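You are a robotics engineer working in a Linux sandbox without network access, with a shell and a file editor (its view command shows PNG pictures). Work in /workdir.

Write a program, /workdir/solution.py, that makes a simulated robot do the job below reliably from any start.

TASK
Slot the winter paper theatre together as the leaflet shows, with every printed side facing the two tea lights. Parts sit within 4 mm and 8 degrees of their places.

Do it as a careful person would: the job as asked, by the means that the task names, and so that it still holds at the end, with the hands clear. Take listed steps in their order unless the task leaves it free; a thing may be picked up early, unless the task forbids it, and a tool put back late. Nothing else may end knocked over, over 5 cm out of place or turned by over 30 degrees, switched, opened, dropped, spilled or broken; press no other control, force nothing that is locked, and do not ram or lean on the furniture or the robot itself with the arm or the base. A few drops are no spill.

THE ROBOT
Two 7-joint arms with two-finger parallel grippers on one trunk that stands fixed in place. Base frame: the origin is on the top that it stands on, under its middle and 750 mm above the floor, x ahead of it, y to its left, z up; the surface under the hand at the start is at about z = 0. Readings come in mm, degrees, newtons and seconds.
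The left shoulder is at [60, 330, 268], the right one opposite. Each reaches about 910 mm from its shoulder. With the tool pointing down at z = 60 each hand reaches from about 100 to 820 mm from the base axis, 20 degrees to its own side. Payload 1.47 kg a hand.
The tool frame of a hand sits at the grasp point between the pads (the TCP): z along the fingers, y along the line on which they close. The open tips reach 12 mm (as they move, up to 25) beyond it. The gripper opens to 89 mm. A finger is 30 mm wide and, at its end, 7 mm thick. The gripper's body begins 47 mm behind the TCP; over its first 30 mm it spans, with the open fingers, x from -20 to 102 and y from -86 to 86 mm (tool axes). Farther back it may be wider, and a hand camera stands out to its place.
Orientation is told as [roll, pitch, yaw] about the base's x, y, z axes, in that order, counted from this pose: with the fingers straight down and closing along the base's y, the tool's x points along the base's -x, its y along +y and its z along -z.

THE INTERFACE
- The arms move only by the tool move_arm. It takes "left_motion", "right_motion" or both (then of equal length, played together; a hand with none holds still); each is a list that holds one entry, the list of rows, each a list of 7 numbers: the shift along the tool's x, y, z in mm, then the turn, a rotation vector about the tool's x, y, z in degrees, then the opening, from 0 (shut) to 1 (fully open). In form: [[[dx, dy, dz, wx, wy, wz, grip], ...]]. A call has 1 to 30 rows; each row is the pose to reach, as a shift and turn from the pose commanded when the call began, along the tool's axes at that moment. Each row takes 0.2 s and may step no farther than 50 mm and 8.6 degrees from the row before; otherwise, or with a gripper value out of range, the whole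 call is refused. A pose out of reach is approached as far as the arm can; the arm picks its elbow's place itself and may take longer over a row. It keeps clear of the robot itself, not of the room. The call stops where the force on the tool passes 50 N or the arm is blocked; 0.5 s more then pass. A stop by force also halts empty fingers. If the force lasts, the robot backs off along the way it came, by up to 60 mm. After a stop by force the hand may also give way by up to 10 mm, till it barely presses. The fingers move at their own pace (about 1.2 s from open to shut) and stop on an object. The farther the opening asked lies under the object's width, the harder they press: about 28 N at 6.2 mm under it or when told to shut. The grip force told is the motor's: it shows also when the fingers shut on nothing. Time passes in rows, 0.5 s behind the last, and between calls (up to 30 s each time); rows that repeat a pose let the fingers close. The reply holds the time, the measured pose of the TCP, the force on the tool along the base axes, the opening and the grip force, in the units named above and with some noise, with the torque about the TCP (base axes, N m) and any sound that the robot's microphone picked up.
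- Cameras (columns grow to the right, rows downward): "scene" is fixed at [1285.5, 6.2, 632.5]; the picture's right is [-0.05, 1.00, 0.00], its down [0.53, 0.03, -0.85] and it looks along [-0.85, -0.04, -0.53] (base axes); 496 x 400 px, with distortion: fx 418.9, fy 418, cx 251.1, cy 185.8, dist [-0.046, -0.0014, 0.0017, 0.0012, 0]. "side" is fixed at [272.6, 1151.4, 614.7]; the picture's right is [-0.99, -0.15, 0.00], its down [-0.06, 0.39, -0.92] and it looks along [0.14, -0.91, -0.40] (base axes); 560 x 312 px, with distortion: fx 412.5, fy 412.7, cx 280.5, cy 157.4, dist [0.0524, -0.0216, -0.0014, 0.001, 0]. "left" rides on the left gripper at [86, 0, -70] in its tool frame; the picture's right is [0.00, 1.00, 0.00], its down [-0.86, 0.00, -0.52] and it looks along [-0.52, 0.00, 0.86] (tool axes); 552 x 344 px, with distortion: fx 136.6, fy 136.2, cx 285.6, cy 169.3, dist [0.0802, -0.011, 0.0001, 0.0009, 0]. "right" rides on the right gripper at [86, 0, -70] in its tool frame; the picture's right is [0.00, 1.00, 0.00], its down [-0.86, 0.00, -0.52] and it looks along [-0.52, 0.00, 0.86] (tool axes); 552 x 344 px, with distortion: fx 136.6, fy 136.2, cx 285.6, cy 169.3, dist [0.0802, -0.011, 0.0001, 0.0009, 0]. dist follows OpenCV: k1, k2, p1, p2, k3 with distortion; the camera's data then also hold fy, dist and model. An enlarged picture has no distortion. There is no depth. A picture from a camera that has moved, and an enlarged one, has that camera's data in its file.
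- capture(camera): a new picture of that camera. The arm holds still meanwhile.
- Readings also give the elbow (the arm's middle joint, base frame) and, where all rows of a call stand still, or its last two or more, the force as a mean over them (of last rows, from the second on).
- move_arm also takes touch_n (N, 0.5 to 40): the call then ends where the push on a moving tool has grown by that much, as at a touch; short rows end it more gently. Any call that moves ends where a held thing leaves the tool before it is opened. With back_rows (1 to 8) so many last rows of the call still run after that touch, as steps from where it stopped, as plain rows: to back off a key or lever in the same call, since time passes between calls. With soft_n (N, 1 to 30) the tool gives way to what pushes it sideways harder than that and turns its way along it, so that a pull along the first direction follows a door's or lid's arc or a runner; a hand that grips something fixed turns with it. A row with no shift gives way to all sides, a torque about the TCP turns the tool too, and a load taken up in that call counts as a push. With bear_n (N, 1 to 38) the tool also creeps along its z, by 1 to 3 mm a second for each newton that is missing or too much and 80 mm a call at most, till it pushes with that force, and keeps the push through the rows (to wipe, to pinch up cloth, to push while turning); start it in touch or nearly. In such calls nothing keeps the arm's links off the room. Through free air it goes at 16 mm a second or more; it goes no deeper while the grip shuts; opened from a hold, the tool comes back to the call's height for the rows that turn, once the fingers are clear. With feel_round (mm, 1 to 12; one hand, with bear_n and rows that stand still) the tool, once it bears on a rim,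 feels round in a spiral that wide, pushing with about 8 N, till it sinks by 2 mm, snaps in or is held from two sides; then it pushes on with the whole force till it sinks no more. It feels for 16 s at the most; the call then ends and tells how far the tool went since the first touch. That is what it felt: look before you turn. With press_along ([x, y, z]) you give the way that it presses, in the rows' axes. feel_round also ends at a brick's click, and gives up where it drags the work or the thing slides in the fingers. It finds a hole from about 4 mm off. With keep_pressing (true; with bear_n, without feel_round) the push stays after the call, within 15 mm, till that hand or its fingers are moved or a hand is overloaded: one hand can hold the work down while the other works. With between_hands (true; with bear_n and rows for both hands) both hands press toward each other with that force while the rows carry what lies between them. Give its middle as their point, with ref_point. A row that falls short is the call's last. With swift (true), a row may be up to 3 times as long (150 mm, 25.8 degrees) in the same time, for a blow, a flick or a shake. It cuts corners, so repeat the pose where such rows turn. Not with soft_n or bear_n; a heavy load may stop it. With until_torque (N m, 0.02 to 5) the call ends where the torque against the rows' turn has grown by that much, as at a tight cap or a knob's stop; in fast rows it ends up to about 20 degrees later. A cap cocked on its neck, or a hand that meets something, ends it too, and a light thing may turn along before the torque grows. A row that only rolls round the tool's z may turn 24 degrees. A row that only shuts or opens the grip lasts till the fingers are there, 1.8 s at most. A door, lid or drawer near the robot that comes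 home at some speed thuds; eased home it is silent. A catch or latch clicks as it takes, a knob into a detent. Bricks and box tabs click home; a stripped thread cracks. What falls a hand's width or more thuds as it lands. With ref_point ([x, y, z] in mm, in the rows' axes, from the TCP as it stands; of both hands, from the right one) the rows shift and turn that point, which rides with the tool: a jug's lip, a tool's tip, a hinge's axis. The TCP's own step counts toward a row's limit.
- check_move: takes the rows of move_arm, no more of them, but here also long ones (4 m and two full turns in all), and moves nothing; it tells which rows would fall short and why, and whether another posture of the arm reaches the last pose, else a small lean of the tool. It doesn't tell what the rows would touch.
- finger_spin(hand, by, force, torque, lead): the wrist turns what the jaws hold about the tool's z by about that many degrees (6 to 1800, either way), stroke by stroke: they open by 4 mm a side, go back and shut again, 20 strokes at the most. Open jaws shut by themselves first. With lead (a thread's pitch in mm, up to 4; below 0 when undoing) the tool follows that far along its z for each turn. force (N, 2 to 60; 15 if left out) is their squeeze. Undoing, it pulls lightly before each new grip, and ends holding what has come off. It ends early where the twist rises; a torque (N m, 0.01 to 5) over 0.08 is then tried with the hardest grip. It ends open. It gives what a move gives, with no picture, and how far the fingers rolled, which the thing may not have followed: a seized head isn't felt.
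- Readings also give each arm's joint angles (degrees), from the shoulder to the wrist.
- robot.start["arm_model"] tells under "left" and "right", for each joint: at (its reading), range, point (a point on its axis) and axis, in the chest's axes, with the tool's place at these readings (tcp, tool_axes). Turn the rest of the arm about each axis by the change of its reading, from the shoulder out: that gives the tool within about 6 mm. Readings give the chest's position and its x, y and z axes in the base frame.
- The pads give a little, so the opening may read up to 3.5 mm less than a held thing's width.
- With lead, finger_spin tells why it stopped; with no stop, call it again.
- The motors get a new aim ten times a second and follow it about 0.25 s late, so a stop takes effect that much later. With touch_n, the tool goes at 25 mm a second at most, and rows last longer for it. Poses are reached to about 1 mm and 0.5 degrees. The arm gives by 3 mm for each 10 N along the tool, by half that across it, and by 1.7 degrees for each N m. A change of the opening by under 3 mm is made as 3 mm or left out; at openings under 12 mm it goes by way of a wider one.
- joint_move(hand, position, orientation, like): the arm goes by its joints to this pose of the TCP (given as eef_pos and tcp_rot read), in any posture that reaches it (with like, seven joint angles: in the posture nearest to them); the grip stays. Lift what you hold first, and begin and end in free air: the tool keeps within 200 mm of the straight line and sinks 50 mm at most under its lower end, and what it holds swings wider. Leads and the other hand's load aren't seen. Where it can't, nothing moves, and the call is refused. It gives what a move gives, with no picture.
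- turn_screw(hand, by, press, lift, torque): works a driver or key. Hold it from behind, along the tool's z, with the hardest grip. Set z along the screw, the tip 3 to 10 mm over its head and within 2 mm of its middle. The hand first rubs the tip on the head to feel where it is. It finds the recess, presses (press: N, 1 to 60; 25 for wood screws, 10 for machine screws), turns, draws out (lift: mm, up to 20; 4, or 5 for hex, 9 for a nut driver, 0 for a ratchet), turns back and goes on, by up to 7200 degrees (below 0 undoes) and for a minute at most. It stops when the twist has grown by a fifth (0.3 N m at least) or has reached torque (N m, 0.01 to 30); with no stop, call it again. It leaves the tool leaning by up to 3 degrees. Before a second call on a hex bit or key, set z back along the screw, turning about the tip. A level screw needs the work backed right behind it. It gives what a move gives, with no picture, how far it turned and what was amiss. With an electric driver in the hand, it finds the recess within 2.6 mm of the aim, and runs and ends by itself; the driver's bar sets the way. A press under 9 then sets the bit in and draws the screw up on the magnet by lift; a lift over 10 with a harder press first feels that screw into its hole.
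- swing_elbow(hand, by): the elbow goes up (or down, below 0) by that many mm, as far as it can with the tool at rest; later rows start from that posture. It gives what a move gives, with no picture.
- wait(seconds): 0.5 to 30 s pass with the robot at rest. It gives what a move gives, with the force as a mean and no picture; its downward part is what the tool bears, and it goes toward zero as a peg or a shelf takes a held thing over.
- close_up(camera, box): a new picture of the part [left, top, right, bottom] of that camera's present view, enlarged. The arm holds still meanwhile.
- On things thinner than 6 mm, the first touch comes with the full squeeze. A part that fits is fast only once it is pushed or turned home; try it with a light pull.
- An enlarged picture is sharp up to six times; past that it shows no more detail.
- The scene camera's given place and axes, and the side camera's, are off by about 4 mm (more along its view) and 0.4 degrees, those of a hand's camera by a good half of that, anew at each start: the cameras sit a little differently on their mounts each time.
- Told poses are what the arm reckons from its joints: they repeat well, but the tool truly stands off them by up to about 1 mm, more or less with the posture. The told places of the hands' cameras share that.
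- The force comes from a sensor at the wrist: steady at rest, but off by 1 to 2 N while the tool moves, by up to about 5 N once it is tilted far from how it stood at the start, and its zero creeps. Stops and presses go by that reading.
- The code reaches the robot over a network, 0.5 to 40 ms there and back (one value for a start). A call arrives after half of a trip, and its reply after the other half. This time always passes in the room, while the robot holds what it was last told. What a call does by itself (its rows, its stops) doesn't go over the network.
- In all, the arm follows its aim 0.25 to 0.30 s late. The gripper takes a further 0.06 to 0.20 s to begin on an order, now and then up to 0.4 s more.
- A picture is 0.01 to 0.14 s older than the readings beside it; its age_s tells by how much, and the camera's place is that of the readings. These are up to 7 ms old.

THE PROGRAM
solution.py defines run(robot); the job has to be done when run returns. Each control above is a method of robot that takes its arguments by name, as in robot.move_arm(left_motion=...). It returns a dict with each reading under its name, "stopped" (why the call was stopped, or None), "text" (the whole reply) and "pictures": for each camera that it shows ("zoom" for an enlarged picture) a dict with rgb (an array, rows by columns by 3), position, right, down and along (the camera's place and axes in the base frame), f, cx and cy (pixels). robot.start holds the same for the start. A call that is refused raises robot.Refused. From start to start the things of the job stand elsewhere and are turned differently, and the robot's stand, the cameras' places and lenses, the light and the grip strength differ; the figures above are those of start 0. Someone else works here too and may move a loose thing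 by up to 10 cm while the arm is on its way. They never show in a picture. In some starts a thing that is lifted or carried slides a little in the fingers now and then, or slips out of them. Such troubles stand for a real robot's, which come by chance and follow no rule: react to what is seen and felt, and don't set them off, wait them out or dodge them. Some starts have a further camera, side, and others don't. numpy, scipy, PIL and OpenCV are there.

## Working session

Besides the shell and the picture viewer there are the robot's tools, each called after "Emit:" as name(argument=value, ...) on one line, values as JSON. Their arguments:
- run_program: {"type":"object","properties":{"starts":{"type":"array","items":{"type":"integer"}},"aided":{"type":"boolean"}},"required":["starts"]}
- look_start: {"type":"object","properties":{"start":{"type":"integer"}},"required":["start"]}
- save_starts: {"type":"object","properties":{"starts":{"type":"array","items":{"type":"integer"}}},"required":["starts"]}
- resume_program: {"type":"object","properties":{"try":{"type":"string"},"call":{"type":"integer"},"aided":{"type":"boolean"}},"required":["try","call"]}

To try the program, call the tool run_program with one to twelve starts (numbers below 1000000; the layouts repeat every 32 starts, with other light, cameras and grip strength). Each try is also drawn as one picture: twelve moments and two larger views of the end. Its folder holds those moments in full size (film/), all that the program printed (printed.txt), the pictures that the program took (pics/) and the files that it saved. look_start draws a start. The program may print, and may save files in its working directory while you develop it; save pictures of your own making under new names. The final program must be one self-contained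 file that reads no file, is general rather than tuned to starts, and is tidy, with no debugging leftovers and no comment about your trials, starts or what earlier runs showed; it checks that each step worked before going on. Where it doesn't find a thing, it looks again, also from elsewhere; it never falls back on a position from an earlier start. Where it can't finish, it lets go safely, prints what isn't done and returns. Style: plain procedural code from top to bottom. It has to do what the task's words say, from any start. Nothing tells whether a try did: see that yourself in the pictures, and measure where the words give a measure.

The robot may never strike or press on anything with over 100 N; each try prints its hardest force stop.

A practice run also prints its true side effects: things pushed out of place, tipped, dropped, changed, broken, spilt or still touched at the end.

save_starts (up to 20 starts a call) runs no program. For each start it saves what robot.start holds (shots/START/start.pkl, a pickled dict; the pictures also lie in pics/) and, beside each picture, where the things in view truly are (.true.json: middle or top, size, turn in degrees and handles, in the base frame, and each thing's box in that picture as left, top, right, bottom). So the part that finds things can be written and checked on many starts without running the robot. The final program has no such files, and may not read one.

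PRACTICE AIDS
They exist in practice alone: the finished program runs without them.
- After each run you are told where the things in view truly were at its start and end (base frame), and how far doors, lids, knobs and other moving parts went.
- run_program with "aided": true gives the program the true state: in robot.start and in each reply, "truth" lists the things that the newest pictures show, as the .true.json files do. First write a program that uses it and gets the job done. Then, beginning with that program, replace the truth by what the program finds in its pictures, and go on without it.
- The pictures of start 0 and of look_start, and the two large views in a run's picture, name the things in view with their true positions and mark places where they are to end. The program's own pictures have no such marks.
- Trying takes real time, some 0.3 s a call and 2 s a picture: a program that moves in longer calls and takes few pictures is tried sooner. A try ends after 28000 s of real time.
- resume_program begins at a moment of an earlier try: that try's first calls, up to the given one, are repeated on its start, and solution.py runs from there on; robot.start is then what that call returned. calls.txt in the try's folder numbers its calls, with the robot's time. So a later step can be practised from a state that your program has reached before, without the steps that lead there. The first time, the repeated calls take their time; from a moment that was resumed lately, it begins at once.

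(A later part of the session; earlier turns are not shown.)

```bash
cd /workdir && cat src/55_*.py src/57_*.py
```

```text
# ---------------------------------------------------------------- looking

def whole_view(camera, tool=None):
    """What the camera takes in as it stands now, or with its hand at `tool`, without a new picture."""
    view = state["cameras"][camera]
    if camera in HANDS:
        return {**view, "pose": (tool_pose(camera) if tool is None else tool) @ view["pose"]}
    return view


def look(camera, points):
    """A picture of that camera, enlarged to what holds the points."""
    whole = whole_view(camera)
    size = np.array(whole["rgb"].shape[1::-1])
    pixels = np.clip(np.c_[project(whole, points)], 0, size)
    half = np.clip(np.ptp(pixels, axis=0) / 2 + 3, size[0] / 12, size / 2)
    middle = np.clip((pixels.min(0) + pixels.max(0)) / 2, half, size - half)
    corners = np.r_[middle - half, middle + half].astype(int).tolist()
    view = as_view(call("close_up", camera=camera, box=corners)["pictures"]["zoom"])
    view["pose"] = view["pose"] @ state["corrections"].get(camera, np.eye(4))
    return view


def around(frame, reach):
    return at(frame, ring(reach, 15, 16))


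def shown(view, points, tools, without=None):
    """Which of the points the view shows, past the parts and the hands at these tool poses."""
    blockers = fixed_boxes() + standing_boxes(without)
    for hand, tool in tools.items():
        boxes = hand_boxes(tool, grip_width(hand))
        blockers += boxes[:3] + boxes[4:] + held_boxes(hand, tool)
    return in_view(view, points) & ~hidden(view["pose"][:3, 3], points, blockers)


def visible(view, frame, edges, without=None):
    return edges[shown(view, at(frame, edges[:, 0]), {hand: tool_pose(hand) for hand in HANDS}, without)]


def outlooks(hands, points, height, turns=range(-150, 180, 30), aside=(0, 0)):
    """Hands and tool poses from which to look down on the points, the fullest and most comfortable views first."""
    middle, found = points.mean(0)[:2] + aside, []
    for hand in hands:
        bearing = np.degrees(np.arctan2(*(middle - state["arms"][hand]["point"][0, :2])[::-1]))
        options = [(pose(*middle, height + up, bearing) @ pose(-back, yaw=180 + turn) @ DOWN @ pose(-50), back + up)
                   for back in (0, 60, 120, 200, 280) for up in (0, 70) for turn in turns]
        for (tool, cost), room in zip(options, comfort(hand, [tool for tool, _ in options], 30)):
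            if room > 15:
                share = shown(whole_view(hand, tool), points, {hand: tool}).mean()
                found.append((cost + 4 * max(0, 40 - room) - 500 * share, hand, tool))
    return [(hand, tool) for _, hand, tool in sorted(found, key=lambda option: option[0])]


def views_from_above(points, height=360):
    """Yields views of the points from up to three places, by a hand that holds something or else by either."""
    hands = [support for support, _ in state["parts"].values() if support in HANDS] or HANDS
    for hand, tool in outlooks(hands, points, height)[:21:7]:
        if bring(hand, tool):
            yield look(hand, points)


def views_from_all_sides(spot, reach, turn=0):
    """Views of what lies within `reach` of the spot: from three sides by the hands, and by the scene camera."""
    points, views = around(pose(*spot[:2]), reach), []
    for aside in at(pose(yaw=turn), ring(170, 0, 3))[:, :2]:
        views += islice((look(hand, np.r_[points, points + [0, 0, 90]])
                         for hand, tool in outlooks(HANDS, points, 330, aside=aside)[:9:3] if bring(hand, tool)), 1)
    for hand in HANDS:
        park(hand)
    return views + [look("scene", np.r_[points, points + [0, 0, 90]])]


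def views_from_afar():
    """Yields whole views of the table from the fixed cameras, then from the hands' cameras."""
    for camera in sorted(state["cameras"], key=lambda name: (name in HANDS, name)):
        yield as_view(call("capture", camera=camera)["pictures"][camera])


# ---------------------------------------------------------------- the stage, the racks and the leaflet

def rim_edges(view, thing):
    """The edges round the stage, or round a rack's plates, that the view should show."""
    frame = state["poses"][thing]
    eye = at(inv(frame), view["pose"][:3, 3])
    if thing == "stage":
        return visible(view, frame, plate_edges(eye, 0, 0, 18, 0, 95.2, 100.3, WARMER / 10))
    return visible(view, frame, np.concatenate([plate_edges(eye, x, y, 13, 5, half_x, half_y, -WARMER / 20)
                                                for x, y, half_x, half_y in PLATES[thing]]))


def thing_edges(view, thing):
    """A thing's rim, and on the stage the empty slots too."""
    slots = [rectangle(*card["on_stage"][:2, 3], 17, card["foot"] / 2 + 0.15, 1.75, BRIGHTER / 25)
             for name, card in CARDS.items()
             if thing == "stage" and card["on_stage"][2, 3] < 18 and state["parts"][name][0] != "stage"]
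    return np.concatenate([rim_edges(view, thing)] + [visible(view, state["poses"][thing], slot) for slot in slots])


def measure(view, thing, reach):
    """Refines the pose of the stage or a rack from a hand's view; tells if the view bore it out."""
    poses = state["poses"]
    before = poses[thing]
    for each_reach in (reach, 2):
        edges = thing_edges(view, thing)
        if len(edges) >= 30:
            poses[thing], _ = search_edges(view, poses[thing], edges, each_reach, each_reach / 3)
    edges, rim = thing_edges(view, thing), rim_edges(view, thing)
    if len(rim) >= 30:
        poses[thing] = fit_edges(view, poses[thing], edges, (9, 9, 0.6, 1e-3, 1e-3, 5), 0)
        support = min(borne_out(view, poses[thing], rim), borne_out(view, poses[thing], edges))
        print("   measure", thing, untwist(inv(before) @ poses[thing])[[0, 1, 2, 5]].round(2), "z", poses[thing][2, 3].round(2), round(support, 2), len(rim), len(edges))  # debug
        draw(view, poses[thing], edges)  # debug
        if support >= 0.5:
            return True
    poses[thing] = before
    return False


def guess(view, thing, near=pose(400), reach=720, step=16):
    """A thing's pose as its colours suggest it, and how well they fit."""
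    marks = MARKS[thing] + [NIGHT_SKY_MARK] * (thing == "panel rack" == state["parts"]["night sky"][0])
    taken = [state["poses"]["figure rack"]] if thing == "panel rack" else []
    return find_by_colour(view, marks, near, reach, taken, step=step)


def recognise(view, thing, reach):
    """Finds the stage or a rack anew within `reach` of where it was, by its colours and then by its edges."""
    poses = state["poses"]
    before = poses[thing]
    rough, score = guess(view, thing, before, reach, 12)
    print("   recognise", thing, untwist(inv(before) @ rough)[[0, 1, 5]].round(), round(score, 2))  # debug
    options = []
    for turn in range(0, 360, 90 if thing == "stage" else 360):
        poses[thing] = rough @ pose(yaw=turn)
        edges = thing_edges(view, thing)
        options += [search_edges(view, poses[thing], edges, 14, 5)] if len(edges) >= 30 else []
    if options:
        poses[thing] = max(options, key=lambda option: option[1])[0]
        if measure(view, thing, 3):
            return True
    poses[thing] = before
    return False


def search(thing, reach):
    """Looks for the stage or a rack from above, first where it was, then where the other cameras suggest."""
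    if any(recognise(view, thing, reach) for view in views_from_above(around(state["poses"][thing], 130 + reach))):
        return True
    for far_view in views_from_afar():
        state["poses"][thing], _ = guess(far_view, thing)
        if any(recognise(view, thing, 72) for view in views_from_above(around(state["poses"][thing], 200))):
            return True
    return False


def swivel_elbows():
    """Has an arm that stands close to the leaflet turn its shoulder's housing away from it."""
    top_edge = at(state["poses"]["leaflet"] @ LEAFLET_LEAN, grid(span(210, 30), [0], [297]))
    for arm in state["arms"].values():
        arm["swivel"] = 35 if norm(top_edge[:, :2] - arm["point"][0, :2], axis=1).min() < 190 else 0


def measure_leaflet():
    """Refines the leaflet's pose by its outline, since the arms pass close to it; tells if that showed."""
    poses = state["poses"]
    corners = at(LEAFLET_LEAN, [(-210, 0, 0), (210, 0, 0), (210, 0, 297), (-210, 0, 297), (-210, 0, 0)])
    edges = outline(corners, -BRIGHTER / 6, 6, -LEAFLET_LEAN[:3, 1])
    for view in views_from_above(at(poses["leaflet"] @ LEAFLET_LEAN, grid(span(240, 120), [-30], [-20, 150, 310])), 400):
        frame, score = guess(view, "leaflet", poses["leaflet"], 56, 8)
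        frame, edge_share = search_edges(view, frame, edges[in_view(view, at(frame, edges[:, 0]))], 21, 5, 3.5)
        keep("leaflet", view); draw(view, frame, edges)  # debug
        print("leaflet", frame[:2, 3].round(), round(yaw_of(frame)), round(score, 2), round(edge_share, 2))  # debug
        if score > 0.45 and edge_share > 0.4:
            poses["leaflet"] = frame
            return True
    return False


def calibrate(hand):
    """Finds how the camera truly sits on the hand, from views of the stage with the wrist turned."""
    spots = [spot @ pose(50) for _, spot in outlooks([hand], around(state["poses"]["stage"], 50), 220, [0])]
    rounds = ([spot @ pose(yaw=turn) for turn in span(150, 75)] + [spot @ pose(-40, 50, -20, 150)] for spot in spots)
    sightings = []
    for tool in next((tools for tools in rounds if comfort(hand, tools, 30).min() >= 15), []):
        if bring(hand, tool):
            view = look(hand, around(state["poses"]["stage"], 145))
            if measure(view, "stage", 12):
                stage, edges = state["poses"]["stage"], thing_edges(view, "stage")
                offsets, seen = edge_offsets(view, stage, edges, 1.2)
                rays = at(inv(view["pose"]) @ stage, edges[:, 0] + offsets[:, None] * edges[:, 1])
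                sightings.append((view["pose"], rays[seen], edges[seen]))
    if len(sightings) < 3:
        return
    stage, correction = state["poses"]["stage"], np.eye(4)
    for _ in range(4):
        slopes, offsets = [], []
        for camera, rays, edges in sightings:
            view = {"pose": camera @ correction}
            eye, seen_at = at(inv(stage), view["pose"][:3, 3]), at(inv(stage) @ view["pose"], rays)
            on_stage = eye + (seen_at - eye) * ((edges[:, 0, 2] - eye[2]) / (seen_at[:, 2] - eye[2]))[:, None]
            offsets.append(((on_stage - edges[:, 0]) * edges[:, 1]).sum(1))
            slopes.append(np.c_[offset_slopes(view, stage, edges, stage),
                                -offset_slopes(view, stage, edges, view["pose"])])
        expected = np.r_[0, 0, -stage[2, 3], 0, 0, 0, -untwist(correction)]
        change = solve_robustly(np.concatenate(slopes), np.concatenate(offsets), expected,
                                [99, 99, 0.1, 1e-3, 1e-3, 99, 2, 2, 4, 0.3, 0.3, 0.3], 0.5)
        stage, correction = stage @ twist(change[:6]), correction @ twist(change[6:])
    print("calibrated", hand, untwist(correction).round(2), np.array([np.median(np.abs(o)) for o in offsets]))  # debug
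    state["poses"]["stage"], state["corrections"][hand] = stage, correction


def calibrate_scene():
    """Finds where the scene camera truly is, from how it shows the stage and the racks."""
    for hand in HANDS:
        park(hand)
    known = {thing: state["poses"][thing] for thing in ("stage", *PLATES)}
    views = {thing: look("scene", around(frame, 180)) for thing, frame in known.items()}
    correction = np.eye(4)
    for reach in (24, 12, 3):
        seen, true = [], []
        for thing, view in views.items():
            if measure({**view, "pose": view["pose"] @ correction}, thing, reach):
                seen += [*at(inv(view["pose"] @ correction) @ state["poses"][thing], ring(90, 15, 4))]
                true += [*at(inv(view["pose"]) @ known[thing], ring(90, 15, 4))]
            state["poses"][thing] = known[thing]

        def misses(six):
            expected = at(inv(twist(six)), true)
            across = np.cross(expected, seen) / norm(seen, axis=1, keepdims=True)
            return np.r_[across.ravel(), six / [10, 10, 30, 1, 1, 1]]

        if seen:
            correction = twist(least_squares(misses, np.zeros(6)).x)
            print("scene", untwist(correction).round(2), len(seen), np.abs(misses(untwist(correction))[:-6]).max().round(2))  # debug
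    state["corrections"]["scene"] = correction


# ---------------------------------------------------------------- the tea lights

def light_height(frame):
    """The height of what a tea light there stands on."""
    return ground_under(frame[:3, 3])


def spot_light(view, name, middle, reach):
    """Looks for a tea light other than the one already known, and notes where it stands; tells if it shows."""
    others = [part_pose(each) for each in LIGHTS if each != name and state["parts"][each][0] != "nowhere"]
    frame, score = find_by_colour(view, MARKS["tea light"], pose(*middle[:2, 3], 3), reach, others, 30, 3, [0])
    print("   light", name, frame[:3, 3].round(), round(score, 2))  # debug
    if score > 0.4:
        set_loose(name, pose(*frame[:2, 3], light_height(frame)))
    return score > 0.4


def search_light(name):
    """Looks for a tea light round the figures' tray, then round the stage and the other tray."""
    for thing in ("figure rack", "stage", "panel rack"):
        middle = state["poses"][thing] @ pose(15, -30)
        if any(spot_light(view, name, middle, 330) for view in views_from_above(around(middle, 260))):
            return True
    return False


def measure_light(view, name):
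    """Refines the pose of a tea light that stands loose, by the rim of its top; tells if the view bore it out."""
    frame, rim = state["poses"][name], ring(18.4, 16.7, 48)
    edges = visible(view, frame, outline(np.r_[rim, rim[:1]], -np.array([0.4, 1, -0.4]) / 8), name)
    if len(edges) < 20:
        return False
    frame, _ = search_edges(view, frame, edges, 10, 0)
    frame = fit_edges(view, frame, edges, (9, 9, 0.3, 1e-3, 1e-3, 1e-3), light_height(frame))
    print("   measure", name, (frame - state["poses"][name])[:3, 3].round(2), round(borne_out(view, frame, edges), 2), len(edges))  # debug
    draw(view, frame, edges)  # debug
    if borne_out(view, frame, edges) < 0.4:
        return False
    state["poses"][name] = frame
    return True


def survey():
    """Finds the leaflet, the stage, the racks and the tea lights, and sets the hands' cameras right."""
    for hand in HANDS:
        glide(hand, raised(tool_pose(hand), 400 - tool_pose(hand)[2, 3]))
        set_grip(hand, 20)
    for view in views_from_afar():
        for thing in ("leaflet", "stage", "figure rack", "panel rack"):
            state["poses"][thing], score = guess(view, thing)
            print(thing, state["poses"][thing][:2, 3].round(), round(yaw_of(state["poses"][thing])), round(score, 2))  # debug
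        swivel_elbows()
        if measure_leaflet():
            break
    else:
        raise Unfinished("the leaflet cannot be found")
    for thing in ("panel rack", "figure rack", "stage"):
        if not search(thing, 72):
            raise Unfinished(f"the {thing} cannot be found")
    for hand in HANDS:
        calibrate(hand)
    calibrate_scene()
    for name in LIGHTS:
        search_light(name)


# ---------------------------------------------------------------- finding a card that lies or hangs anyhow

@cache
def depth_map(name):
    """How deep each point of the card's plane lies inside its outline, in steps of 0.25 mm from (-110, -35)."""
    mask = np.zeros((720, 880), np.uint8)
    cv2.fillPoly(mask, [np.int32((corners + [110, 35]) * 32) for corners in SHAPES[name]], 1, shift=3)
    return (cv2.distanceTransform(mask, cv2.DIST_L2, 5) - cv2.distanceTransform(1 - mask, cv2.DIST_L2, 5)) / 4


def depth_inside(name, points):
    """How deep the points, in the card's frame, lie inside its outline; below 0 outside it."""
    columns, rows = np.moveaxis(np.clip(np.rint((points[..., ::2] + [110, 35]) * 4), 0, [879, 719]).astype(int), -1, 0)
    return depth_map(name)[rows, columns]


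def card_edges(name, width, count):
    """Samples of the card's outline that have `width` mm of free space beside them: each with its point, its
    direction, and a point up to that far inside."""
    edges = np.concatenate([outline(np.insert(np.r_[corners, corners[:1]], 1, 0, 1), BRIGHTER, 1, (0, -1, 0))
                            for corners in SHAPES[name]])
    edges = edges[depth_inside(name, edges[:, 0] + width * edges[:, 1]) < -0.6 * width]
    edges = edges[np.linspace(0, len(edges) - 1, count).astype(int)]
    inward = edges[:, None, 0] - np.linspace(0.2, 1, 5)[:, None] * width * edges[:, None, 1]
    return np.float32([edges[:, 0], edges[:, 2], inward[range(count), depth_inside(name, inward).argmax(1)]])


def scenery(without):
    """All that is known to be there: each thing's name, a box round it, and for a card its pose."""
    leaflet, pole = fixed_boxes()
    found = [(name, each, None) for name, each in grounds() + [("paper", leaflet), ("robot", pole)]]
    for hand in HANDS:
        boxes = hand_boxes(tool_pose(hand), grip_width(hand))
        found += [("robot", each, None) for each in boxes[:3] + boxes[4:]]
    for name in sorted(state["parts"].keys() - {without}):
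        frame = part_pose(name)
        found += [(name, each, frame if name in CARDS else None) for each in part_boxes(name, frame)]
    return found


def render(view, things):
    """For each pixel, how far along the view the nearest of the things is, and its number."""
    height, width = view["rgb"].shape[:2]
    rows, columns = np.mgrid[0.5:height:2, 0.5:width:2]
    rays = np.dstack([columns - view["cx"], rows - view["cy"], np.full(rows.shape, view["f"])]) / view["f"]
    rays, eye = rays @ view["pose"][:3, :3].T, view["pose"][:3, 3]
    distances, numbers = np.full(rows.shape, 3000.0), np.full(rows.shape, -1)
    for number, (name, each, frame) in enumerate(things):
        start, ways = (eye - each[:3, 3]) @ each[:3, :3], np.moveaxis(rays @ each[:3, :3], 2, 0) + 1e-9
        middles, halves = -start[:, None, None] / ways, each[3, :3, None, None] / np.abs(ways)
        enter, leave = (middles - halves).max(0), (middles + halves).min(0)
        hit = (enter < leave) & (enter > 0) & (enter < distances)
        if frame is not None:
            passing = eye + np.linspace(enter[hit], leave[hit], 7)[..., None] * rays[hit]
            hit[hit] = (depth_inside(name, at(inv(frame), passing)) > 0).any(0)
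        distances[hit], numbers[hit] = enter[hit], number
    return [each.repeat(2, 0).repeat(2, 1)[:height, :width] for each in (distances, numbers)]


def likelihood(tones, name):
    """How likely the thing of that name is to show in these tones."""
    total = 0.02
    for *mean, colour, brightness in PAINTS[name]:
        spreads = np.float32([colour, colour, brightness])
        squares = (((tones - np.float32(mean)) / spreads) ** 2).sum(-1)
        total = total + (1 + squares / 6) ** -4.5 / (15 * spreads.prod() * len(PAINTS[name]))
    return total


def sighting(view, name):
    """The view with a map of two layers: how much each pixel looks like that card rather than like what should be
    there otherwise, and how far away that is."""
    things = scenery(name)
    distances, numbers = render(view, things)
    names, tones = np.array([thing[0] for thing in things] + ["paper"])[numbers], tones_of(view)
    whites = [(tones - PAINTS[ground][0][:3])[::5, ::5][names[::5, ::5] == ground]
              for ground in ("table", "tray", "stage", "wood", "paper")]
    tones -= commonest(np.concatenate(whites + [tones[-1, :1]]))
    expected = 0.2 + sum(cv2.GaussianBlur(np.float32(names == each), (0, 0), 1.5) * likelihood(tones, each)
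                         for each in np.unique(names))
    card = likelihood(tones, name)
    return {**view, "green": tones[..., 2].copy(), "map": np.float32(np.dstack([card / (card + expected), distances]))}


def blurred(sightings, spot, width):
    """The sightings with their likeness blurred over about `width` mm at the spot."""
    found = []
    for each in sightings:
        sigma = max(0.3, width * each["f"] / at(inv(each["pose"]), spot)[2])
        found.append({**each, "map": np.dstack([cv2.GaussianBlur(each["map"][..., 0], (0, 0), sigma), each["map"][..., 1]])})
    return found


def likeness(view, points):
    """How much the points look like the card, and whether they lie in front of all that is known."""
    values, distances = np.moveaxis(sample(view, view["map"], points), -1, 0)
    return values, points @ np.float32(view["pose"][:3, 2]) < distances + view["pose"][:3, 3] @ view["pose"][:3, 2] + 2


def facing(view, frames):
    """The cosine at which the view sees the fronts of cards at these poses; below 0 for their backs."""
    ways = frames[:, :3, 3] + 20 * frames[:, :3, 2] - view["pose"][:3, 3]
    return (ways * frames[:, :3, 1]).sum(1) / norm(ways, axis=1)


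def match(sightings, frames, edges, width):
    """For each pose of the card, how much more its inside looks like it than what lies just past its silhouette."""
    turns, shifts = np.float32(frames[:, :3, :3]), np.float32(frames[:, None, :3, 3])
    points, alongs, inside = edges
    total = 0
    for view in sightings:
        rays = points - (np.float32(view["pose"][:3, 3]) - shifts) @ turns
        outward = np.cross(rays, alongs) * np.sign(rays[..., 1:2]) / norm(rays, axis=2, keepdims=True)
        lengths = norm(outward, axis=2, keepdims=True)
        outside = points + outward * (width / lengths)
        outside[..., 1] += 1.5 * np.sign(outward[..., 1])
        inner, open_to_view = likeness(view, inside @ turns.swapaxes(1, 2) + shifts)
        outer, _ = likeness(view, outside @ turns.swapaxes(1, 2) + shifts)
        total += (lengths[..., 0] * open_to_view * (inner * (1.3 - outer) - 0.3 - 0.3 * outer)).mean(1)
    return total / len(sightings)


def print_match(sightings, name, frames):
    """For each pose of the card, how well its print shows where it should; below 0 where it is missing."""
    if name not in PRINTS:
        return np.zeros(len(frames))
    spots, sign, step = PRINTS[name]
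    points = np.array([at(frame, np.insert(np.r_[spots, spots + step, spots - step], 1, -1.5, 1)) for frame in frames])
    total = 0
    for view in sightings:
        spot, one, other = np.split(sign * sample(view, view["green"], points), 3, 1)
        shows = np.clip((spot - np.maximum(one, other)) / 0.12, 0, 1)
        open_to_view = likeness(view, points)[1][:, :len(spots)]
        total += np.maximum(facing(view, frames), 0) * (open_to_view * (shows - 0.4)).mean(1)
    return total / len(sightings)


def climb(sightings, name, frames, sizes, keep, free=np.ones(6)):
    """Lets each pose of the card creep toward a better match, in steps of these sizes; the best `keep` of them with
    their scores. Only the shifts and turns that are `free` change."""
    random, radius = np.random.default_rng(0), CARDS[name]["width"] / 3 + CARDS[name]["height"] / 3
    spot = at(frames[0], [0, 0, CARDS[name]["height"] / 2])
    for size in sizes:
        width = 0.6 + 0.6 * size
        edges = card_edges(name, width, 60 if size > 1.5 else 150)
        count = 3000 // len(frames) + 5
        steps = random.normal(size=(len(frames) * count, 6)) * random.uniform(0.2, 1, (len(frames) * count, 1)) * size * free
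        steps[::count] = 0
        moves = np.tile(np.eye(4), (len(steps), 1, 1))
        moves[:, :3, :3] = Rotation.from_rotvec(steps[:, 3:] / radius).as_matrix()
        pivots = random.choice(edges[2], len(steps))
        moves[:, :3, 3] = steps[:, :3] * 0.6 + pivots - (moves[:, :3, :3] @ pivots[..., None])[..., 0]
        tried = frames.repeat(count, 0) @ moves
        scores = match(blurred(sightings, spot, 0.3 * size), tried, edges, width).reshape(len(frames), count)
        frames, scores = tried.reshape(-1, count, 4, 4)[range(len(frames)), scores.argmax(1)], scores.max(1)
    order = np.argsort(-scores)[:keep]
    return frames[order], scores[order]


def flipped(name, frames):
    """These poses of the card, and the same turned over in each of three ways."""
    middle = pose(z=CARDS[name]["height"] / 2)
    return np.concatenate([frames @ middle @ turn @ inv(middle)
                           for turn in (np.eye(4), pose(yaw=180), pose(pitch=180), pose(roll=180))])


def first_guesses(sightings, name, spot, reach):
    """Poses of the card, mostly lying or standing, that pass through places which look like it in all views."""
    random, count = np.random.default_rng(0), 9000
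    places = grid(span(reach, 5), span(reach, 5), np.arange(2, 150, 5)).reshape(-1, 30, 3) + [*spot[:2], 0]
    seen, total = 0, 0
    for sharp, wide in zip(blurred(sightings, spot, 2.5), blurred(sightings, spot, 30)):
        values, open_to_view = likeness(sharp, np.float32(places))
        seen += open_to_view
        total += open_to_view * np.log(np.maximum(values - 0.7 * likeness(wide, np.float32(places))[0], 0.02) / 0.1)
    weights = (np.exp(total) * (seen >= 2)).ravel() ** 0.5
    anchors = random.choice(places.reshape(-1, 3), count, p=weights / weights.sum())
    angles = random.uniform(-180, 180, (count, 3))
    angles[::3, 1] = random.choice([-90, 90], count // 3) + random.normal(0, 8, count // 3)
    angles[1::3, 1] = random.choice([-90, 90], count // 3) + random.normal(0, 30, count // 3)
    angles[2::6, 0] = 0
    frames = np.tile(np.eye(4), (count, 1, 1))
    frames[:, :3, :3] = Rotation.from_euler("yxz", angles, degrees=True).as_matrix()
    frames[:, :3, 3] = anchors - (frames[:, :3, :3] @ random.choice(card_edges(name, 8, 60)[2], count)[..., None])[..., 0]
    scores = match(blurred(sightings, spot, 3), frames, card_edges(name, 9, 40), 9)
    return frames[np.argsort(-scores)[:400]]


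def support_for(sightings, name, frame):
    """How well the sightings bear out the card at that pose: near 0 or below where they do not."""
    return match(sightings, frame[None], card_edges(name, 2.5, 150), 2.5)[0]


def find_card(sightings, name, spot, reach, likely):
    """The pose that fits the card best: within `reach` of the spot, or near one of the likely poses."""
    frames, _ = climb(sightings, name, first_guesses(sightings, name, spot, reach), (12, 9, 9), 100)
    frames, _ = climb(sightings, name, frames, (9, 6, 6, 4), 16)
    frames, _ = climb(sightings, name, flipped(name, frames), (6, 4, 4, 2.5, 2.5), 8)
    frames, _ = climb(sightings, name, np.r_[flipped(name, frames), likely], (2.5, 2.5, 1.5, 1.5, 1), 10)
    frames, scores = climb(sightings, name, frames, (1, 0.7, 0.5), 10)
    return frames[(scores + 0.3 * print_match(sightings, name, frames)).argmax()]


def refit(sightings, name, frame, size, free=np.ones(6)):
    """The pose that fits the card best within some `size` mm of that frame."""
    frames, _ = climb(sightings, name, np.tile(frame, (12, 1, 1)), np.geomspace(size, 1, 5), 4, free)
    return climb(sightings, name, frames, (0.7, 0.5, 0.3), 1, free)[0][0]
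```

```bash
cd /workdir && cat src/60_*.py dev/debug.py dev/lib.py dev/mkres.py dev/g0.py dev/g11.py dev/t4.py
```

```text
# ---------------------------------------------------------------- choosing how to hold a part

def finger_pose(x, height, yaw, tilt, width, slide=0):
    """The tool's pose in a part's frame, with the lowest corner of the finger tips at that height."""
    lift = 15.5 * abs(np.sin(np.radians(tilt)))
    return pose(x, 0, height + lift, yaw) @ pose(slide, pitch=tilt) @ pose(z=tip_reach(width)) @ DOWN


def grasps_of(name):
    """The ways to hold the part, as the tool's poses in the part's frame, and a cost for each. The sleigh and the
    tea lights belong so close to the curtain that the hand leans away from it, with the jaws closing along it."""
    grip = PARTS[name]["grip"]
    if name in LIGHTS:
        ways = [(finger_pose(0, grip, 90, tilt, 37, slide), abs(tilt + 20) / 5)
                for tilt, slide in ((-15, -6), (-20, -4), (-28, 0), (-36, 3), (-45, 5))]
    elif name == "sleigh":
        along_its_ends = pose(1, 0, 25, pitch=-10) @ pose(z=-25)
        ways = [(along_its_ends @ finger_pose(0, grip, 90, tilt, 39, slide), abs(tilt + 20) / 3)
                for tilt, slide in ((-15, -4), (-20, 0), (-26, 2), (-34, 4))]
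    else:
        ways = [(finger_pose(x, grip, yaw, tilt, 3), abs(tilt) / 3 + abs(x) / 8)
                for yaw in ([0] if name in COMBS else [0, 180]) for x in (span(25, 25) if name in PANELS else [0])
                for tilt in (span(14, 7) if name in COMBS else span(30, 10))]
    return [grasp for grasp, _ in ways], np.array([cost for _, cost in ways])


def turns_of(name):
    """The turns that leave the part looking the same."""
    return [pose(yaw=turn) for turn in range(0, 360, 20 if name in LIGHTS else 180 if name in COMBS else 360)]


def rise_over(support, frame):
    """How far a part at `frame` must rise to pass over what stands on that support."""
    tops = [each[2, 3] + each[3, 2] for name, (stands_on, _) in state["parts"].items() if stands_on == support
            for each in part_boxes(name, part_pose(name))]
    return max(60, max(tops, default=0) + 18 - frame[2, 3])


def rooms_at(name, place, hands, grasps):
    """For each hand, grasp and turn of the part, the clearance on the way straight down to it at that place."""
    frame = state["poses"][place[0]] @ place[1]
    tools = [frame @ turn @ grasp for grasp in grasps for turn in turns_of(name)]
    return np.reshape([comfort(hand, tools, PARTS[name]["jaws"][0], rise_over(place[0], frame),
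                               part_boxes(name, frame), name) for hand in hands], (len(hands), len(grasps), -1))


def resting_places(name):
    """The free places in the racks where the part can be set down to be taken up otherwise."""
    free = [card for other, card in CARDS.items() if other == name or state["parts"][other][0] == "stage"]
    if name in LIGHTS:
        return [(card["rack"], raised(card["in_rack"], 8)) for card in free]
    return [(card["rack"], card["in_rack"] @ pose(yaw=turn)) for card in free for turn in (0, 180)
            if card["foot"] >= CARDS[name]["foot"]]


def merits(taking, placing, costs):
    """For each hand and grasp, how well it suits both ends of a carry; 0 or less where it does not."""
    room = np.minimum(taking.max(2), placing.max(2))
    return np.where(room > 0, (np.minimum(room, 28) + np.minimum(room, 80) / 100) * (1 - costs / 28), room)


def plan(name):
    """How to carry the part next: the merit, the hand, the grasp, the part's turn where it stands, and the place to
    carry it to. That is its place on the stage or, where no one grasp serves, a resting place."""
    grasps, costs = grasps_of(name)
    goal = "stage", PARTS[name]["on_stage"]
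    taking, placing = (rooms_at(name, place, HANDS, grasps) for place in (state["parts"][name], goal))
    first_leg = merits(taking, placing, costs)
    best = first_leg.max(), first_leg, goal
    for rest in resting_places(name) if best[0] < 7 < min(taking.max(), placing.max()) * 2 else []:
        resting = rooms_at(name, rest, HANDS, grasps)
        first_leg = merits(taking, resting, costs)
        merit = min(first_leg.max(), merits(resting, placing, costs).max()) / 2
        best = (merit, first_leg, rest) if merit > max(best[0], 0) else best
    hand, grasp = np.unravel_index(best[1].argmax(), best[1].shape)
    return best[0], HANDS[hand], grasps[grasp], turns_of(name)[taking[hand, grasp].argmax()], best[2]


# ---------------------------------------------------------------- handling one part

def still_there(hand, thing, reach):
    """Measures the thing afresh from where the hand is; tells if it is within `reach` of where it was."""
    if thing in LIGHTS:
        return (state["parts"][thing][0] == hand
                or measure_light(look(hand, around(state["poses"][thing], 36)), thing))
    middle = state["poses"][thing] @ pose(40 * (thing == "panel rack"))
    return measure(look(hand, around(middle, 150)), thing, reach)


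def approach(hand, support, local, rise, near):
    """Brings the tool to `near` above its pose `local` on the support, by way of `rise` above it. Where the support
    is not as it was, the hand goes up again and looks for it, and this tells False."""
    def target(height):
        return raised(state["poses"][support] @ local, height)

    if not bring(hand, target(rise)):
        raise Unfinished(f"the way to the {support} is not clear")
    if still_there(hand, support, 8):
        stopped = glide(hand, target(near + 10), 5, touch_n=6)
        if still_there(hand, support, 6) and not stopped:
            glide(hand, target(near), 5)
            return True
        glide(hand, raised(tool_pose(hand), (target(rise) - tool_pose(hand))[2, 3]))
    if not (search_light(support) if support in LIGHTS else search(support, 120)):
        raise Unfinished(f"the {support} cannot be found")
    return False


def holds(hand, name):
    return grip_width(hand) > PARTS[name]["jaws"][1] + 1.3


def take(name, hand, grasp):
    """Takes the part up from where it stands; tells if the hand holds it."""
    part, (support, local) = PARTS[name], state["parts"][name]
    rise = rise_over(support, part_pose(name))
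    set_grip(hand, part["jaws"][0])
    if not approach(hand, support, local @ grasp, rise, part["height"] - part["grip"] + 4):
        return False
    if not glide(hand, part_pose(name) @ grasp, 4, touch_n=6):
        set_grip(hand, part["jaws"][1])
        print("   gripped", untwist(inv(part_pose(name) @ grasp) @ tool_pose(hand)).round(1), grip_width(hand), state["reading"][hand + "_finger_force"])  # debug
        if holds(hand, name):
            # The jaws centre the part between them and turn a card flat to their pads.
            miss = untwist(inv(tool_pose(hand)) @ part_pose(name) @ grasp)
            state["parts"][name] = (hand, twist(miss * [1, 0, 1, 0, 1, 0]) @ inv(grasp))
        else:
            set_grip(hand, part["jaws"][0])
    glide(hand, raised(tool_pose(hand), 14), 3)
    glide(hand, raised(tool_pose(hand), rise - 14))
    tell(hand, name, "lifted")  # debug
    if state["parts"][name][0] == hand and not holds(hand, name): raise Unfinished(f"the {name} has fallen at lift")  # debug
    return state["parts"][name][0] == hand


def measure_in_hand(hand, name):
    """Corrects how the sleigh lies in the jaws, by the edges of its tab and runner."""
    face = pose(y=-1.5, roll=90)
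    edges = np.concatenate([outline(line, np.array([1, 0, 0]) / 20, 1.5) for line in (
        [(-18, 12, 0), (-10, 12, 0), (-10, 2, 0)], [(-8, 0, 0), (8, 0, 0)], [(10, 2, 0), (10, 12, 0), (16, 12, 0)])])
    view = look(hand, at(part_pose(name), grid([-30, 30], [0], [-15, 40])))
    frame, _ = search_edges(view, part_pose(name) @ face, edges, 8, 12)
    frame = fit_edges(view, frame, edges, (9, 9, 1e-3, 1e-3, 1e-3, 9))
    print("   in hand", untwist(inv(part_pose(name)) @ frame @ inv(face)).round(1), round(borne_out(view, frame, edges), 2)); draw(view, frame, edges)  # debug
    if borne_out(view, frame, edges) > 0.5:
        state["parts"][name] = (hand, inv(tool_pose(hand)) @ frame @ inv(face))


def lower(hand, seat, sink):
    """Lowers the held part to its seat, and bears lightly on it where it catches; tells if it got there."""
    if glide(hand, raised(seat, -1.5), 1, touch_n=3.5) and 1.5 < (tool_pose(hand) - seat)[2, 3]:
        call("move_arm", **{hand + "_motion": [[[0, 0, 0, 0, 0, 0, state["grips"][hand]]] * 14]}, bear_n=4,
             press_along=(-tool_pose(hand)[2, :3]).tolist())
        print("   bore")  # debug
    print("   lowered", untwist(inv(seat) @ tool_pose(hand)).round(1), "short", round((tool_pose(hand) - seat)[2, 3], 1), state["reading"][hand + "_wrist_force"])  # debug
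    return (tool_pose(hand) - seat)[2, 3] < 0.6 * sink


def trial_shifts(name, support):
    """The shifts (x, y) from its place at which a part is tried, one after the other."""
    if support == "stage" and name == COMBS[0]:
        return (0, 5), (2, 5), (-2, 5)
    if support == "stage" and PARTS[name]["on_stage"][2, 3] > 100:
        return (0, 0), (0, 3), (0, -3), (2, 0), (-2, 0), (0, 5), (0, -5)
    return (0, 0), (0, 1.8), (0, -1.8), (2.5, 0), (-2.5, 0)


def put(name, support, local):
    """Sets the held part into that place and lets go; tells if it sits there."""
    (hand, held), part = state["parts"][name], PARTS[name]
    rise = rise_over(support, state["poses"][support] @ local)
    shifts = trial_shifts(name, support)
    for _ in range(4):
        rooms = rooms_at(name, (support, local), [hand], [inv(held)])[0, 0]
        if rooms.max() < -3:
            return False
        local = local @ turns_of(name)[rooms.argmax()]
        if approach(hand, support, pose(*shifts[0]) @ local @ inv(held), rise, part["sink"] + 5):
            break
    else:
        return False
    tell(hand, name, "near"); own(hand, name, "near")  # debug
    for shift in shifts:
        if not holds(hand, name):
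            raise Unfinished(f"the {name} has fallen")
        if name == "sleigh":
            measure_in_hand(hand, name)
        seat = state["poses"][support] @ pose(*shift) @ local @ inv(state["parts"][name][1])
        if shift != shifts[0] or name == "sleigh":
            glide(hand, raised(seat, part["sink"] + 5), 5)
        if lower(hand, seat, part["sink"]) and holds(hand, name):
            break
        tell(hand, name, "stuck")  # debug
        glide(hand, raised(seat, part["sink"] + 5), 3)
    else:
        glide(hand, raised(seat, rise))
        return False
    backward = state["poses"][support][:3, 1]
    if local[2, 3] > 100 and shift[1]:
        glide(hand, pose(*backward * -shift[1]) @ tool_pose(hand), 1)
    set_grip(hand, part["jaws"][2])
    state["parts"][name] = (support, local)
    if support == "stage" and name in PANELS:
        glide(hand, pose(*backward * 10) @ tool_pose(hand), 1)
    glide(hand, raised(tool_pose(hand), 30), 8)
    glide(hand, raised(tool_pose(hand), rise - 30))
    tell(hand, name, "placed"); leans()  # debug
    return True


def lean_back(name):
    """Tips a standing panel to the back of its slot's play."""
    for _ in range(3):
        _, hand, grasp, _, _ = plan(name)
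        rise = rise_over("stage", part_pose(name))
        set_grip(hand, 22)
        if approach(hand, "stage", state["parts"][name][1] @ raised(grasp, 10), rise, 14):
            if not glide(hand, raised(part_pose(name) @ grasp, 10), 2, touch_n=4):
                set_grip(hand, 14)
                glide(hand, pose(*state["poses"]["stage"][:3, 1] * 10.5) @ tool_pose(hand), 1)
            glide(hand, raised(tool_pose(hand), 20), 8)
            glide(hand, raised(tool_pose(hand), rise - 30))
            return


def install(name):
    """Brings the part from where it stands to its place on the stage."""
    if name not in state["parts"] and not search_light(name):
        raise Unfinished(f"the {name} cannot be found")
    for _ in range(6):
        merit, hand, grasp, turn, place = plan(name)
        print(name, hand, "merit", round(merit), "grasp", untwist(grasp @ DOWN).round(), "to", place[0], place[1][:2, 3])  # debug
        if merit <= -3:
            raise Unfinished(f"no hand reaches both the {name} and its place")
        origin = state["parts"][name] = state["parts"][name][0], state["parts"][name][1] @ turn
        if take(name, hand, grasp) and not put(name, *place):
            if not put(name, *origin):
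                break
            for panel in PANELS if name == COMBS[0] else []:
                lean_back(panel)
        if state["parts"][name][0] == "stage":
            return
    raise Unfinished(f"the {name} does not go into its place")


def run(robot):
    start = robot.start
    state.update(robot=robot, reading=start, poses={}, corrections={}, grips=dict.fromkeys(HANDS, 1.0),
                 parts={name: (card["rack"], card["in_rack"]) for name, card in CARDS.items()},
                 cameras={name: as_view(picture) for name, picture in start["pictures"].items()},
                 arms={hand: {"chest": np.array(start["chest position"], float),
                              **{key: np.array(value, float) for key, value in start["arm_model"][hand].items()}}
                       for hand in HANDS})
    for hand in HANDS:
        state["cameras"][hand]["pose"] = inv(tool_pose(hand)) @ state["cameras"][hand]["pose"]
    try:
        survey()
        for name in PARTS:
            checkpoint(name)  # debug
            soft_install(name)  # debug
            continue  # debug
            install(name)
        outcome = "done"
    except Unfinished as reason:
        outcome = f"Not done: {reason}"
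    for hand in HANDS:
        park(hand)
    print(outcome)
    finale()  # debug


import pickle as _pk, time as _time
np.set_printoptions(precision=2, suppress=True, linewidth=200)
_OFF = {"deer": np.array([-2, 0, 0]), "fox": np.array([3.3, 0, 0]), "sleigh": np.array([1.3, 0, 0])}
_N = [0]; _call = call; _CALLS = [0]; _TRUTH = {}
_NAMES = {"cottage": "cottage", "deer": "deer", "fox": "fox", "snowman": "snowman", "sleigh": "sleigh", "night sky": "night sky", "hill": "hill", "forest": "forest", "icicles": "icicle", "curtain": "curtain", "first comb": "comb", "second comb": "comb", "moon crest": "moon", "star crest": "star", "first tea light": "light", "second tea light": "light"}
def call(control, **a):
    _CALLS[0] += 1
    r = _call(control, **a)
    if r.get("stopped") and "as much as was asked" not in str(r["stopped"]): print("   STOP", control, r["stopped"])
    if r.get("sound") or "sound" in r.get("text", ""): print("   SOUND", [l for l in r["text"].splitlines() if "sound" in l])
    if "truth" in r: _TRUTH["last"] = r["truth"]
    return r
def draw(view, frame, edges, tag=""):
    im = np.clip(view["rgb"], 0, 255).astype(np.uint8).copy()
    for u, v in zip(*project(view, at(frame, edges[:, 0]))):
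        if abs(u) < 3000 and abs(v) < 3000: cv2.circle(im, (int(round(u * 8)), int(round(v * 8))), 5, (255, 0, 0), -1, cv2.LINE_AA, 3)
    cv2.imwrite(f"fit{_CALLS[0]:04d}{tag}.jpg", im[..., ::-1])
def tell(hand, name, tag):
    if "truth" not in state["robot"].start and not _TRUTH: return
    F = part_pose(name); h = 35 if name in LIGHTS else CARDS[name]["height"]; c = at(F, [0, 0, h / 2])
    view = look("scene", at(F, grid([-90, 90], [-90, 90], [-20, h + 30])))
    if tag in ("near", "stuck", "lifted"): keep(f"{name}_scene_{tag}", view, hand=hand, name=name)
    L = [t for t in _TRUTH.get("last", []) if _NAMES[name] in t["name"]]
    if not L: print("   [", tag, "not in truth ] w", grip_width(hand), "call", _CALLS[0]); return
    t = min(L, key=lambda t: norm(t["centre"] - c))
    print("   [", tag, at(inv(F), t["centre"]).round(1) - [0, 0, h / 2] - _OFF.get(name, 0), "yaw", round((t["yaw"] - yaw_of(F) + 180) % 360 - 180), "tilt", t["tilt"], "] w", grip_width(hand), "call", _CALLS[0])
def checkpoint(name):
    print("==", name, "call", _CALLS[0], "t", state["reading"]["clock"])
    _pk.dump({k: v for k, v in state.items() if k not in ("robot", "reading")} | {"cameras": {k: {**v, "rgb": v["rgb"].astype(np.uint8)[..., :1] * 0} for k, v in state["cameras"].items()}}, open(f"state_{name.replace(' ', '_')}.pkl", "wb"))

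def _stage_truth():
    look("scene", at(state["poses"]["stage"], grid([-110, 110], [-110, 110], [0, 170])))
    T = _TRUTH.get("last", []); s = [t for t in T if "stage" in t["name"]]
    if not s: return {}
    F = pose(*s[0]["centre"][:2], 0, yaw_of(state["poses"]["stage"])); out = {}
    for n in PARTS:
        if state["parts"].get(n, ("",))[0] in ("stage",) + HANDS:
            c = at(PARTS[n]["on_stage"], [0, 0, (35 if n in LIGHTS else CARDS[n]["height"]) / 2]); L = [t for t in T if _NAMES[n] in t["name"]]
            if L:
                t = min(L, key=lambda t: norm(at(inv(F), t["centre"]) - c)); out[n] = (at(inv(F), t["centre"]) - c - _OFF.get(n, 0), t["tilt"], (t["yaw"] - s[0]["yaw"] + 180) % 360 - 180)
    return out
def leans():
    if not _TRUTH: return
    print("   leans", " ".join(f"{n.replace(' ', '')[:6]}:{d[1]:.1f}/{t}" for n, (d, t, _) in _stage_truth().items() if n in list(PARTS)[4:13]))
def finale():
    if not _TRUTH: return
    T = _stage_truth(); bad = {n: (d.round(1).tolist(), t, y) for n, (d, t, y) in T.items() if n != "moon crest" and (norm(d) > 2.5 or t > 3 or (n in CARDS and n not in COMBS and abs(y) > 3))}
    print("FINALE t", state["reading"]["clock"], "calls", _CALLS[0], "seen", len(T), "worst", round(max([norm(d) for d, _, _ in T.values()], default=0), 1), "odd", bad, _FAILS,)
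_PICS = []
def keep(tag, view, **more):
    _pk.dump(dict(tag=tag, view={**view, "rgb": cv2.imencode(".png", view["rgb"].astype(np.uint8))[1]}, state={k: state[k] for k in ("poses", "parts", "grips", "corrections")}, reading={k: v for k, v in state["reading"].items() if k not in ("pictures", "truth")}, truth=_TRUTH.get("last"), **more), open(f"v{_CALLS[0]:04d}_{tag.replace(' ', '_')}.pkl", "wb"))
def own(hand, name, tag):
    F = part_pose(name); w = 22 if name in LIGHTS else CARDS[name]["width"] / 2; h = 35 if name in LIGHTS else CARDS[name]["height"]
    keep(f"{name}_{tag}", look(hand, at(F, grid([-w - 8, w + 8], [-10, 10], [-10, h]))), hand=hand, name=name)
_measure = measure
def measure(view, thing, reach):
    keep("m_" + thing, view); return _measure(view, thing, reach)

_FAILS = []
def soft_install(name):
  for _ in range(3):
    origin = state["parts"].get(name)
    try: install(name); return
    except Unfinished as e:
        print("UNFINISHED", e); _FAILS.append(str(e))
        if "fallen" not in str(e) and "no hand" not in str(e): raise
        if "no hand" in str(e): return
        hand = state["parts"][name][0]; state["parts"][name] = origin; glide(hand, raised(tool_pose(hand), 120)); park(hand)
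        F = part_pose(name); keep(f"{name}_fallen", look("scene", around(F, 200)), name=name); h = PARTS[name]["height"]
        L = [t for t in _TRUTH.get("last", []) if _NAMES[name] in t["name"]]
        print("   fallen at", [(at(inv(F), t["centre"]).round() - [0, 0, h / 2], t["yaw"] - round(yaw_of(F)), t["tilt"]) for t in L])
        if not any(t["tilt"] < 8 and norm(at(inv(F), t["centre"]) - [0, 0, h / 2]) < 6 for t in L) and name not in LIGHTS: return
import glob,re,sys,pickle,time
sys.path.insert(0,'/workdir')
exec(''.join(open(f).read() for f in sorted(glob.glob('/workdir/src/*.py'))))
from truth import truth,start
np.set_printoptions(precision=2,suppress=True,linewidth=200)
def tru(i):
    L=truth(i); T={t['name']:t for t in L}; fr=lambda n:pose(*T[n]['centre'][:2],0,T[n]['yaw'])
    return {'stage':fr('theatre stage'),'figure rack':fr('card cottage')@pose(35,23.5),'panel rack':fr('forest panel')@pose(0,-40),'lights':[np.array(t['centre'])-[0,0,17.5] for t in L if 'light' in t['name']]}
def diff(A,B): d=inv(A)@B; return np.r_[d[:2,3],yaw_of(d)]
def wr(n,im): cv2.imwrite('/workdir/v/'+n,np.clip(im,0,255).astype(np.uint8)[...,::-1])
def mont(ims,cols):
    h=max(i.shape[0] for i in ims); w=max(i.shape[1] for i in ims); rows=(len(ims)+cols-1)//cols
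    M=np.zeros((rows*h,cols*w,3),np.uint8)
    for k,i in enumerate(ims): r,c=divmod(k,cols); M[r*h:r*h+i.shape[0],c*w:c*w+i.shape[1]]=np.clip(i,0,255)
    return M
def dots(im,view,P,col,r=1):
    for u,v in zip(*project(view,P)):
        if abs(u)<3000 and abs(v)<3000: cv2.circle(im,(int(round(u*8)),int(round(v*8))),int(r*8),col,-1,cv2.LINE_AA,3)
def loadv(f,apply=True):
    d=pickle.load(open(f,'rb')); v=d['view']
    if v['rgb'].ndim<3: v['rgb']=cv2.imdecode(v['rgb'],1)
    v['rgb']=v['rgb'].astype(np.float32)
    if apply:
        if state.get('_run')!=f.rsplit('/',1)[0]:
            g=sorted(glob.glob(f.rsplit('/',1)[0]+'/state_*.pkl'))
            if g: state.update(pickle.load(open(g[0],'rb')),_run=f.rsplit('/',1)[0])
        state.update(d['state'],reading=d['reading'])
    return d,v
def draw(*a,**k): pass
keep=tell=own=leans=draw
"""usage: mkres.py run_dir view_pkl_or_state extra.py -> solution.py resuming with that state"""
import sys,pickle,base64,glob,subprocess
run,src,extra=sys.argv[1:4]
S=pickle.load(open(sorted(glob.glob(f'runs/{run}/state_*.pkl'))[0],'rb'))
d=pickle.load(open(glob.glob(f'runs/{run}/{src}*')[0],'rb')); S.update(d.get('state',d) if 'view' in d else d)
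pickle.dump(S,open('/workdir/dev/resume_state.pkl','wb'))
import zlib
b=base64.b64encode(zlib.compress(pickle.dumps(S))).decode()
t=''.join(open(f).read() for f in sorted(glob.glob('src/*.py')))+open('dev/debug.py').read()
t+=f'\nimport base64 as _b,zlib as _z\ndef restore(robot):\n    state.update(_pk.loads(_z.decompress(_b.b64decode("{b}"))),robot=robot); call("wait",seconds=0.5)\n'+open(extra).read()
open('solution.py','w').write(t); print(len(t))
exec(open('/workdir/dev/lib.py').read())
NAMES = {"cottage": "cottage", "deer": "deer", "fox": "fox", "snowman": "snowman", "sleigh": "sleigh", "night sky": "night sky", "hill": "hill", "forest": "forest", "icicles": "icicle", "curtain": "curtain", "first comb": "comb", "second comb": "comb", "moon crest": "moon", "star crest": "star"}
DROPS=sorted(glob.glob('/workdir/runs/022_start*/drop*.pkl'))
def loadd(f):
    d=pickle.load(open(f,'rb'))
    if state.get('_run')!=f.rsplit('/',1)[0]:
        state.update(pickle.load(open(f.rsplit('/',1)[0]+'/state_a.pkl','rb')),_run=f.rsplit('/',1)[0])
    state.update(d['state'])
    for v in d['views']: v['rgb']=cv2.imdecode(v['rgb'],1).astype(np.float32)
    L=[t for t in d['truth'] if NAMES[d['name']] in t['name']]
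    d['t']=min(L,key=lambda t:norm(np.array(t['centre'])[:2]-d['spot'][:2])) if L else None
    return d
exec(open('/workdir/dev/g0.py').read())
OFF={"deer":-2,"fox":3.3,"sleigh":1}
def overlay(v,name,F,im=None,size=330):
    im=(v['rgb'] if im is None else im); c=at(F,[0,0,CARDS[name]['height']/2]); u,w=[float(a[0]) for a in project(v,c[None])]
    r=(max(CARDS[name]['width'],CARDS[name]['height'])*.62+10)*v['f']/at(inv(v['pose']),c)[2]; s=size/2/r
    M=np.array([[s,0,size/2-u*s],[0,s,size/2-w*s]]); out=cv2.warpAffine(np.clip(im,0,255).astype(np.uint8),M,(size,size),flags=cv2.INTER_CUBIC)
    for C in SHAPES[name]:
        P=np.c_[project(v,at(F,np.insert(C,1,0,1)))]; cv2.polylines(out,[np.int32((P@M[:,:2].T+M[:,2])*8)],True,(255,0,255) if facing(v,F[None])[0]>0 else (0,255,0),1,cv2.LINE_AA,3)
    return out
if __name__=='__main__':
  R={}
  for i in (map(int,sys.argv[1:]) if sys.argv[1:] else range(45)):
    d=loadd(DROPS[i]); n=d['name']; t0=time.time(); S=[sighting(v,n) for v in d['views']]; t1=time.time()
    F,sc=find_card(S,n,d['spot'],170); t=d['t']; c=at(F,[OFF.get(n,0),0,CARDS[n]['height']/2]); R[i]=F
    print(i,n,'score %.2f'%sc,'print %.2f'%print_match(S,n,F[None])[0],None if t is None else ((c-t['centre']).round(1),round(np.degrees(np.arccos(F[2,2]))-t['tilt'])),'t %.1f %.1f'%(t1-t0,time.time()-t1),flush=True)
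    wr(f'fc{i:02d}.png',mont([overlay(v,n,F,size=230) for v in S]+[overlay(v,n,F,255*v['map'][...,[0,0,0]],230) for v in S[::3]],6))
exec(open('dev/lib.py').read())
LF=pickle.load(open('dev/LF.pkl','rb'))
def setup(i):
    s=start(i); T=tru(i)
    state.update(reading=s,poses={k:T[k] for k in('stage','figure rack','panel rack')},parts={n:(c['rack'],c['in_rack']) for n,c in CARDS.items()},arms={h:{"chest":np.array(s["chest position"],float),**{k:np.array(v,float) for k,v in s["arm_model"][h].items()}} for h in HANDS})
    state['poses']['leaflet']=LF[i]; swivel_elbows()
    for n,l in zip(LIGHTS,T['lights']): state['poses'][n]=pose(*l[:2],5*(l[2]>3)); state['parts'][n]=(n,np.eye(4))
if __name__=='__main__':
  import io,contextlib
  for i in range(20):
    setup(i); out=[]
    for n in PARTS:
        m,h,g,tu,pl=plan(n); out.append(f"{h[0] if pl[0]=='stage' else h[0].upper()}{m:2.0f}")
        state['parts'][n]=('stage',PARTS[n]['on_stage'])
    S=state['poses']['stage']; print(f'{i:2}',' '.join(out),[a['swivel'] for a in state['arms'].values()],'stage in leaflet',diff(LF[i],S).round())
```

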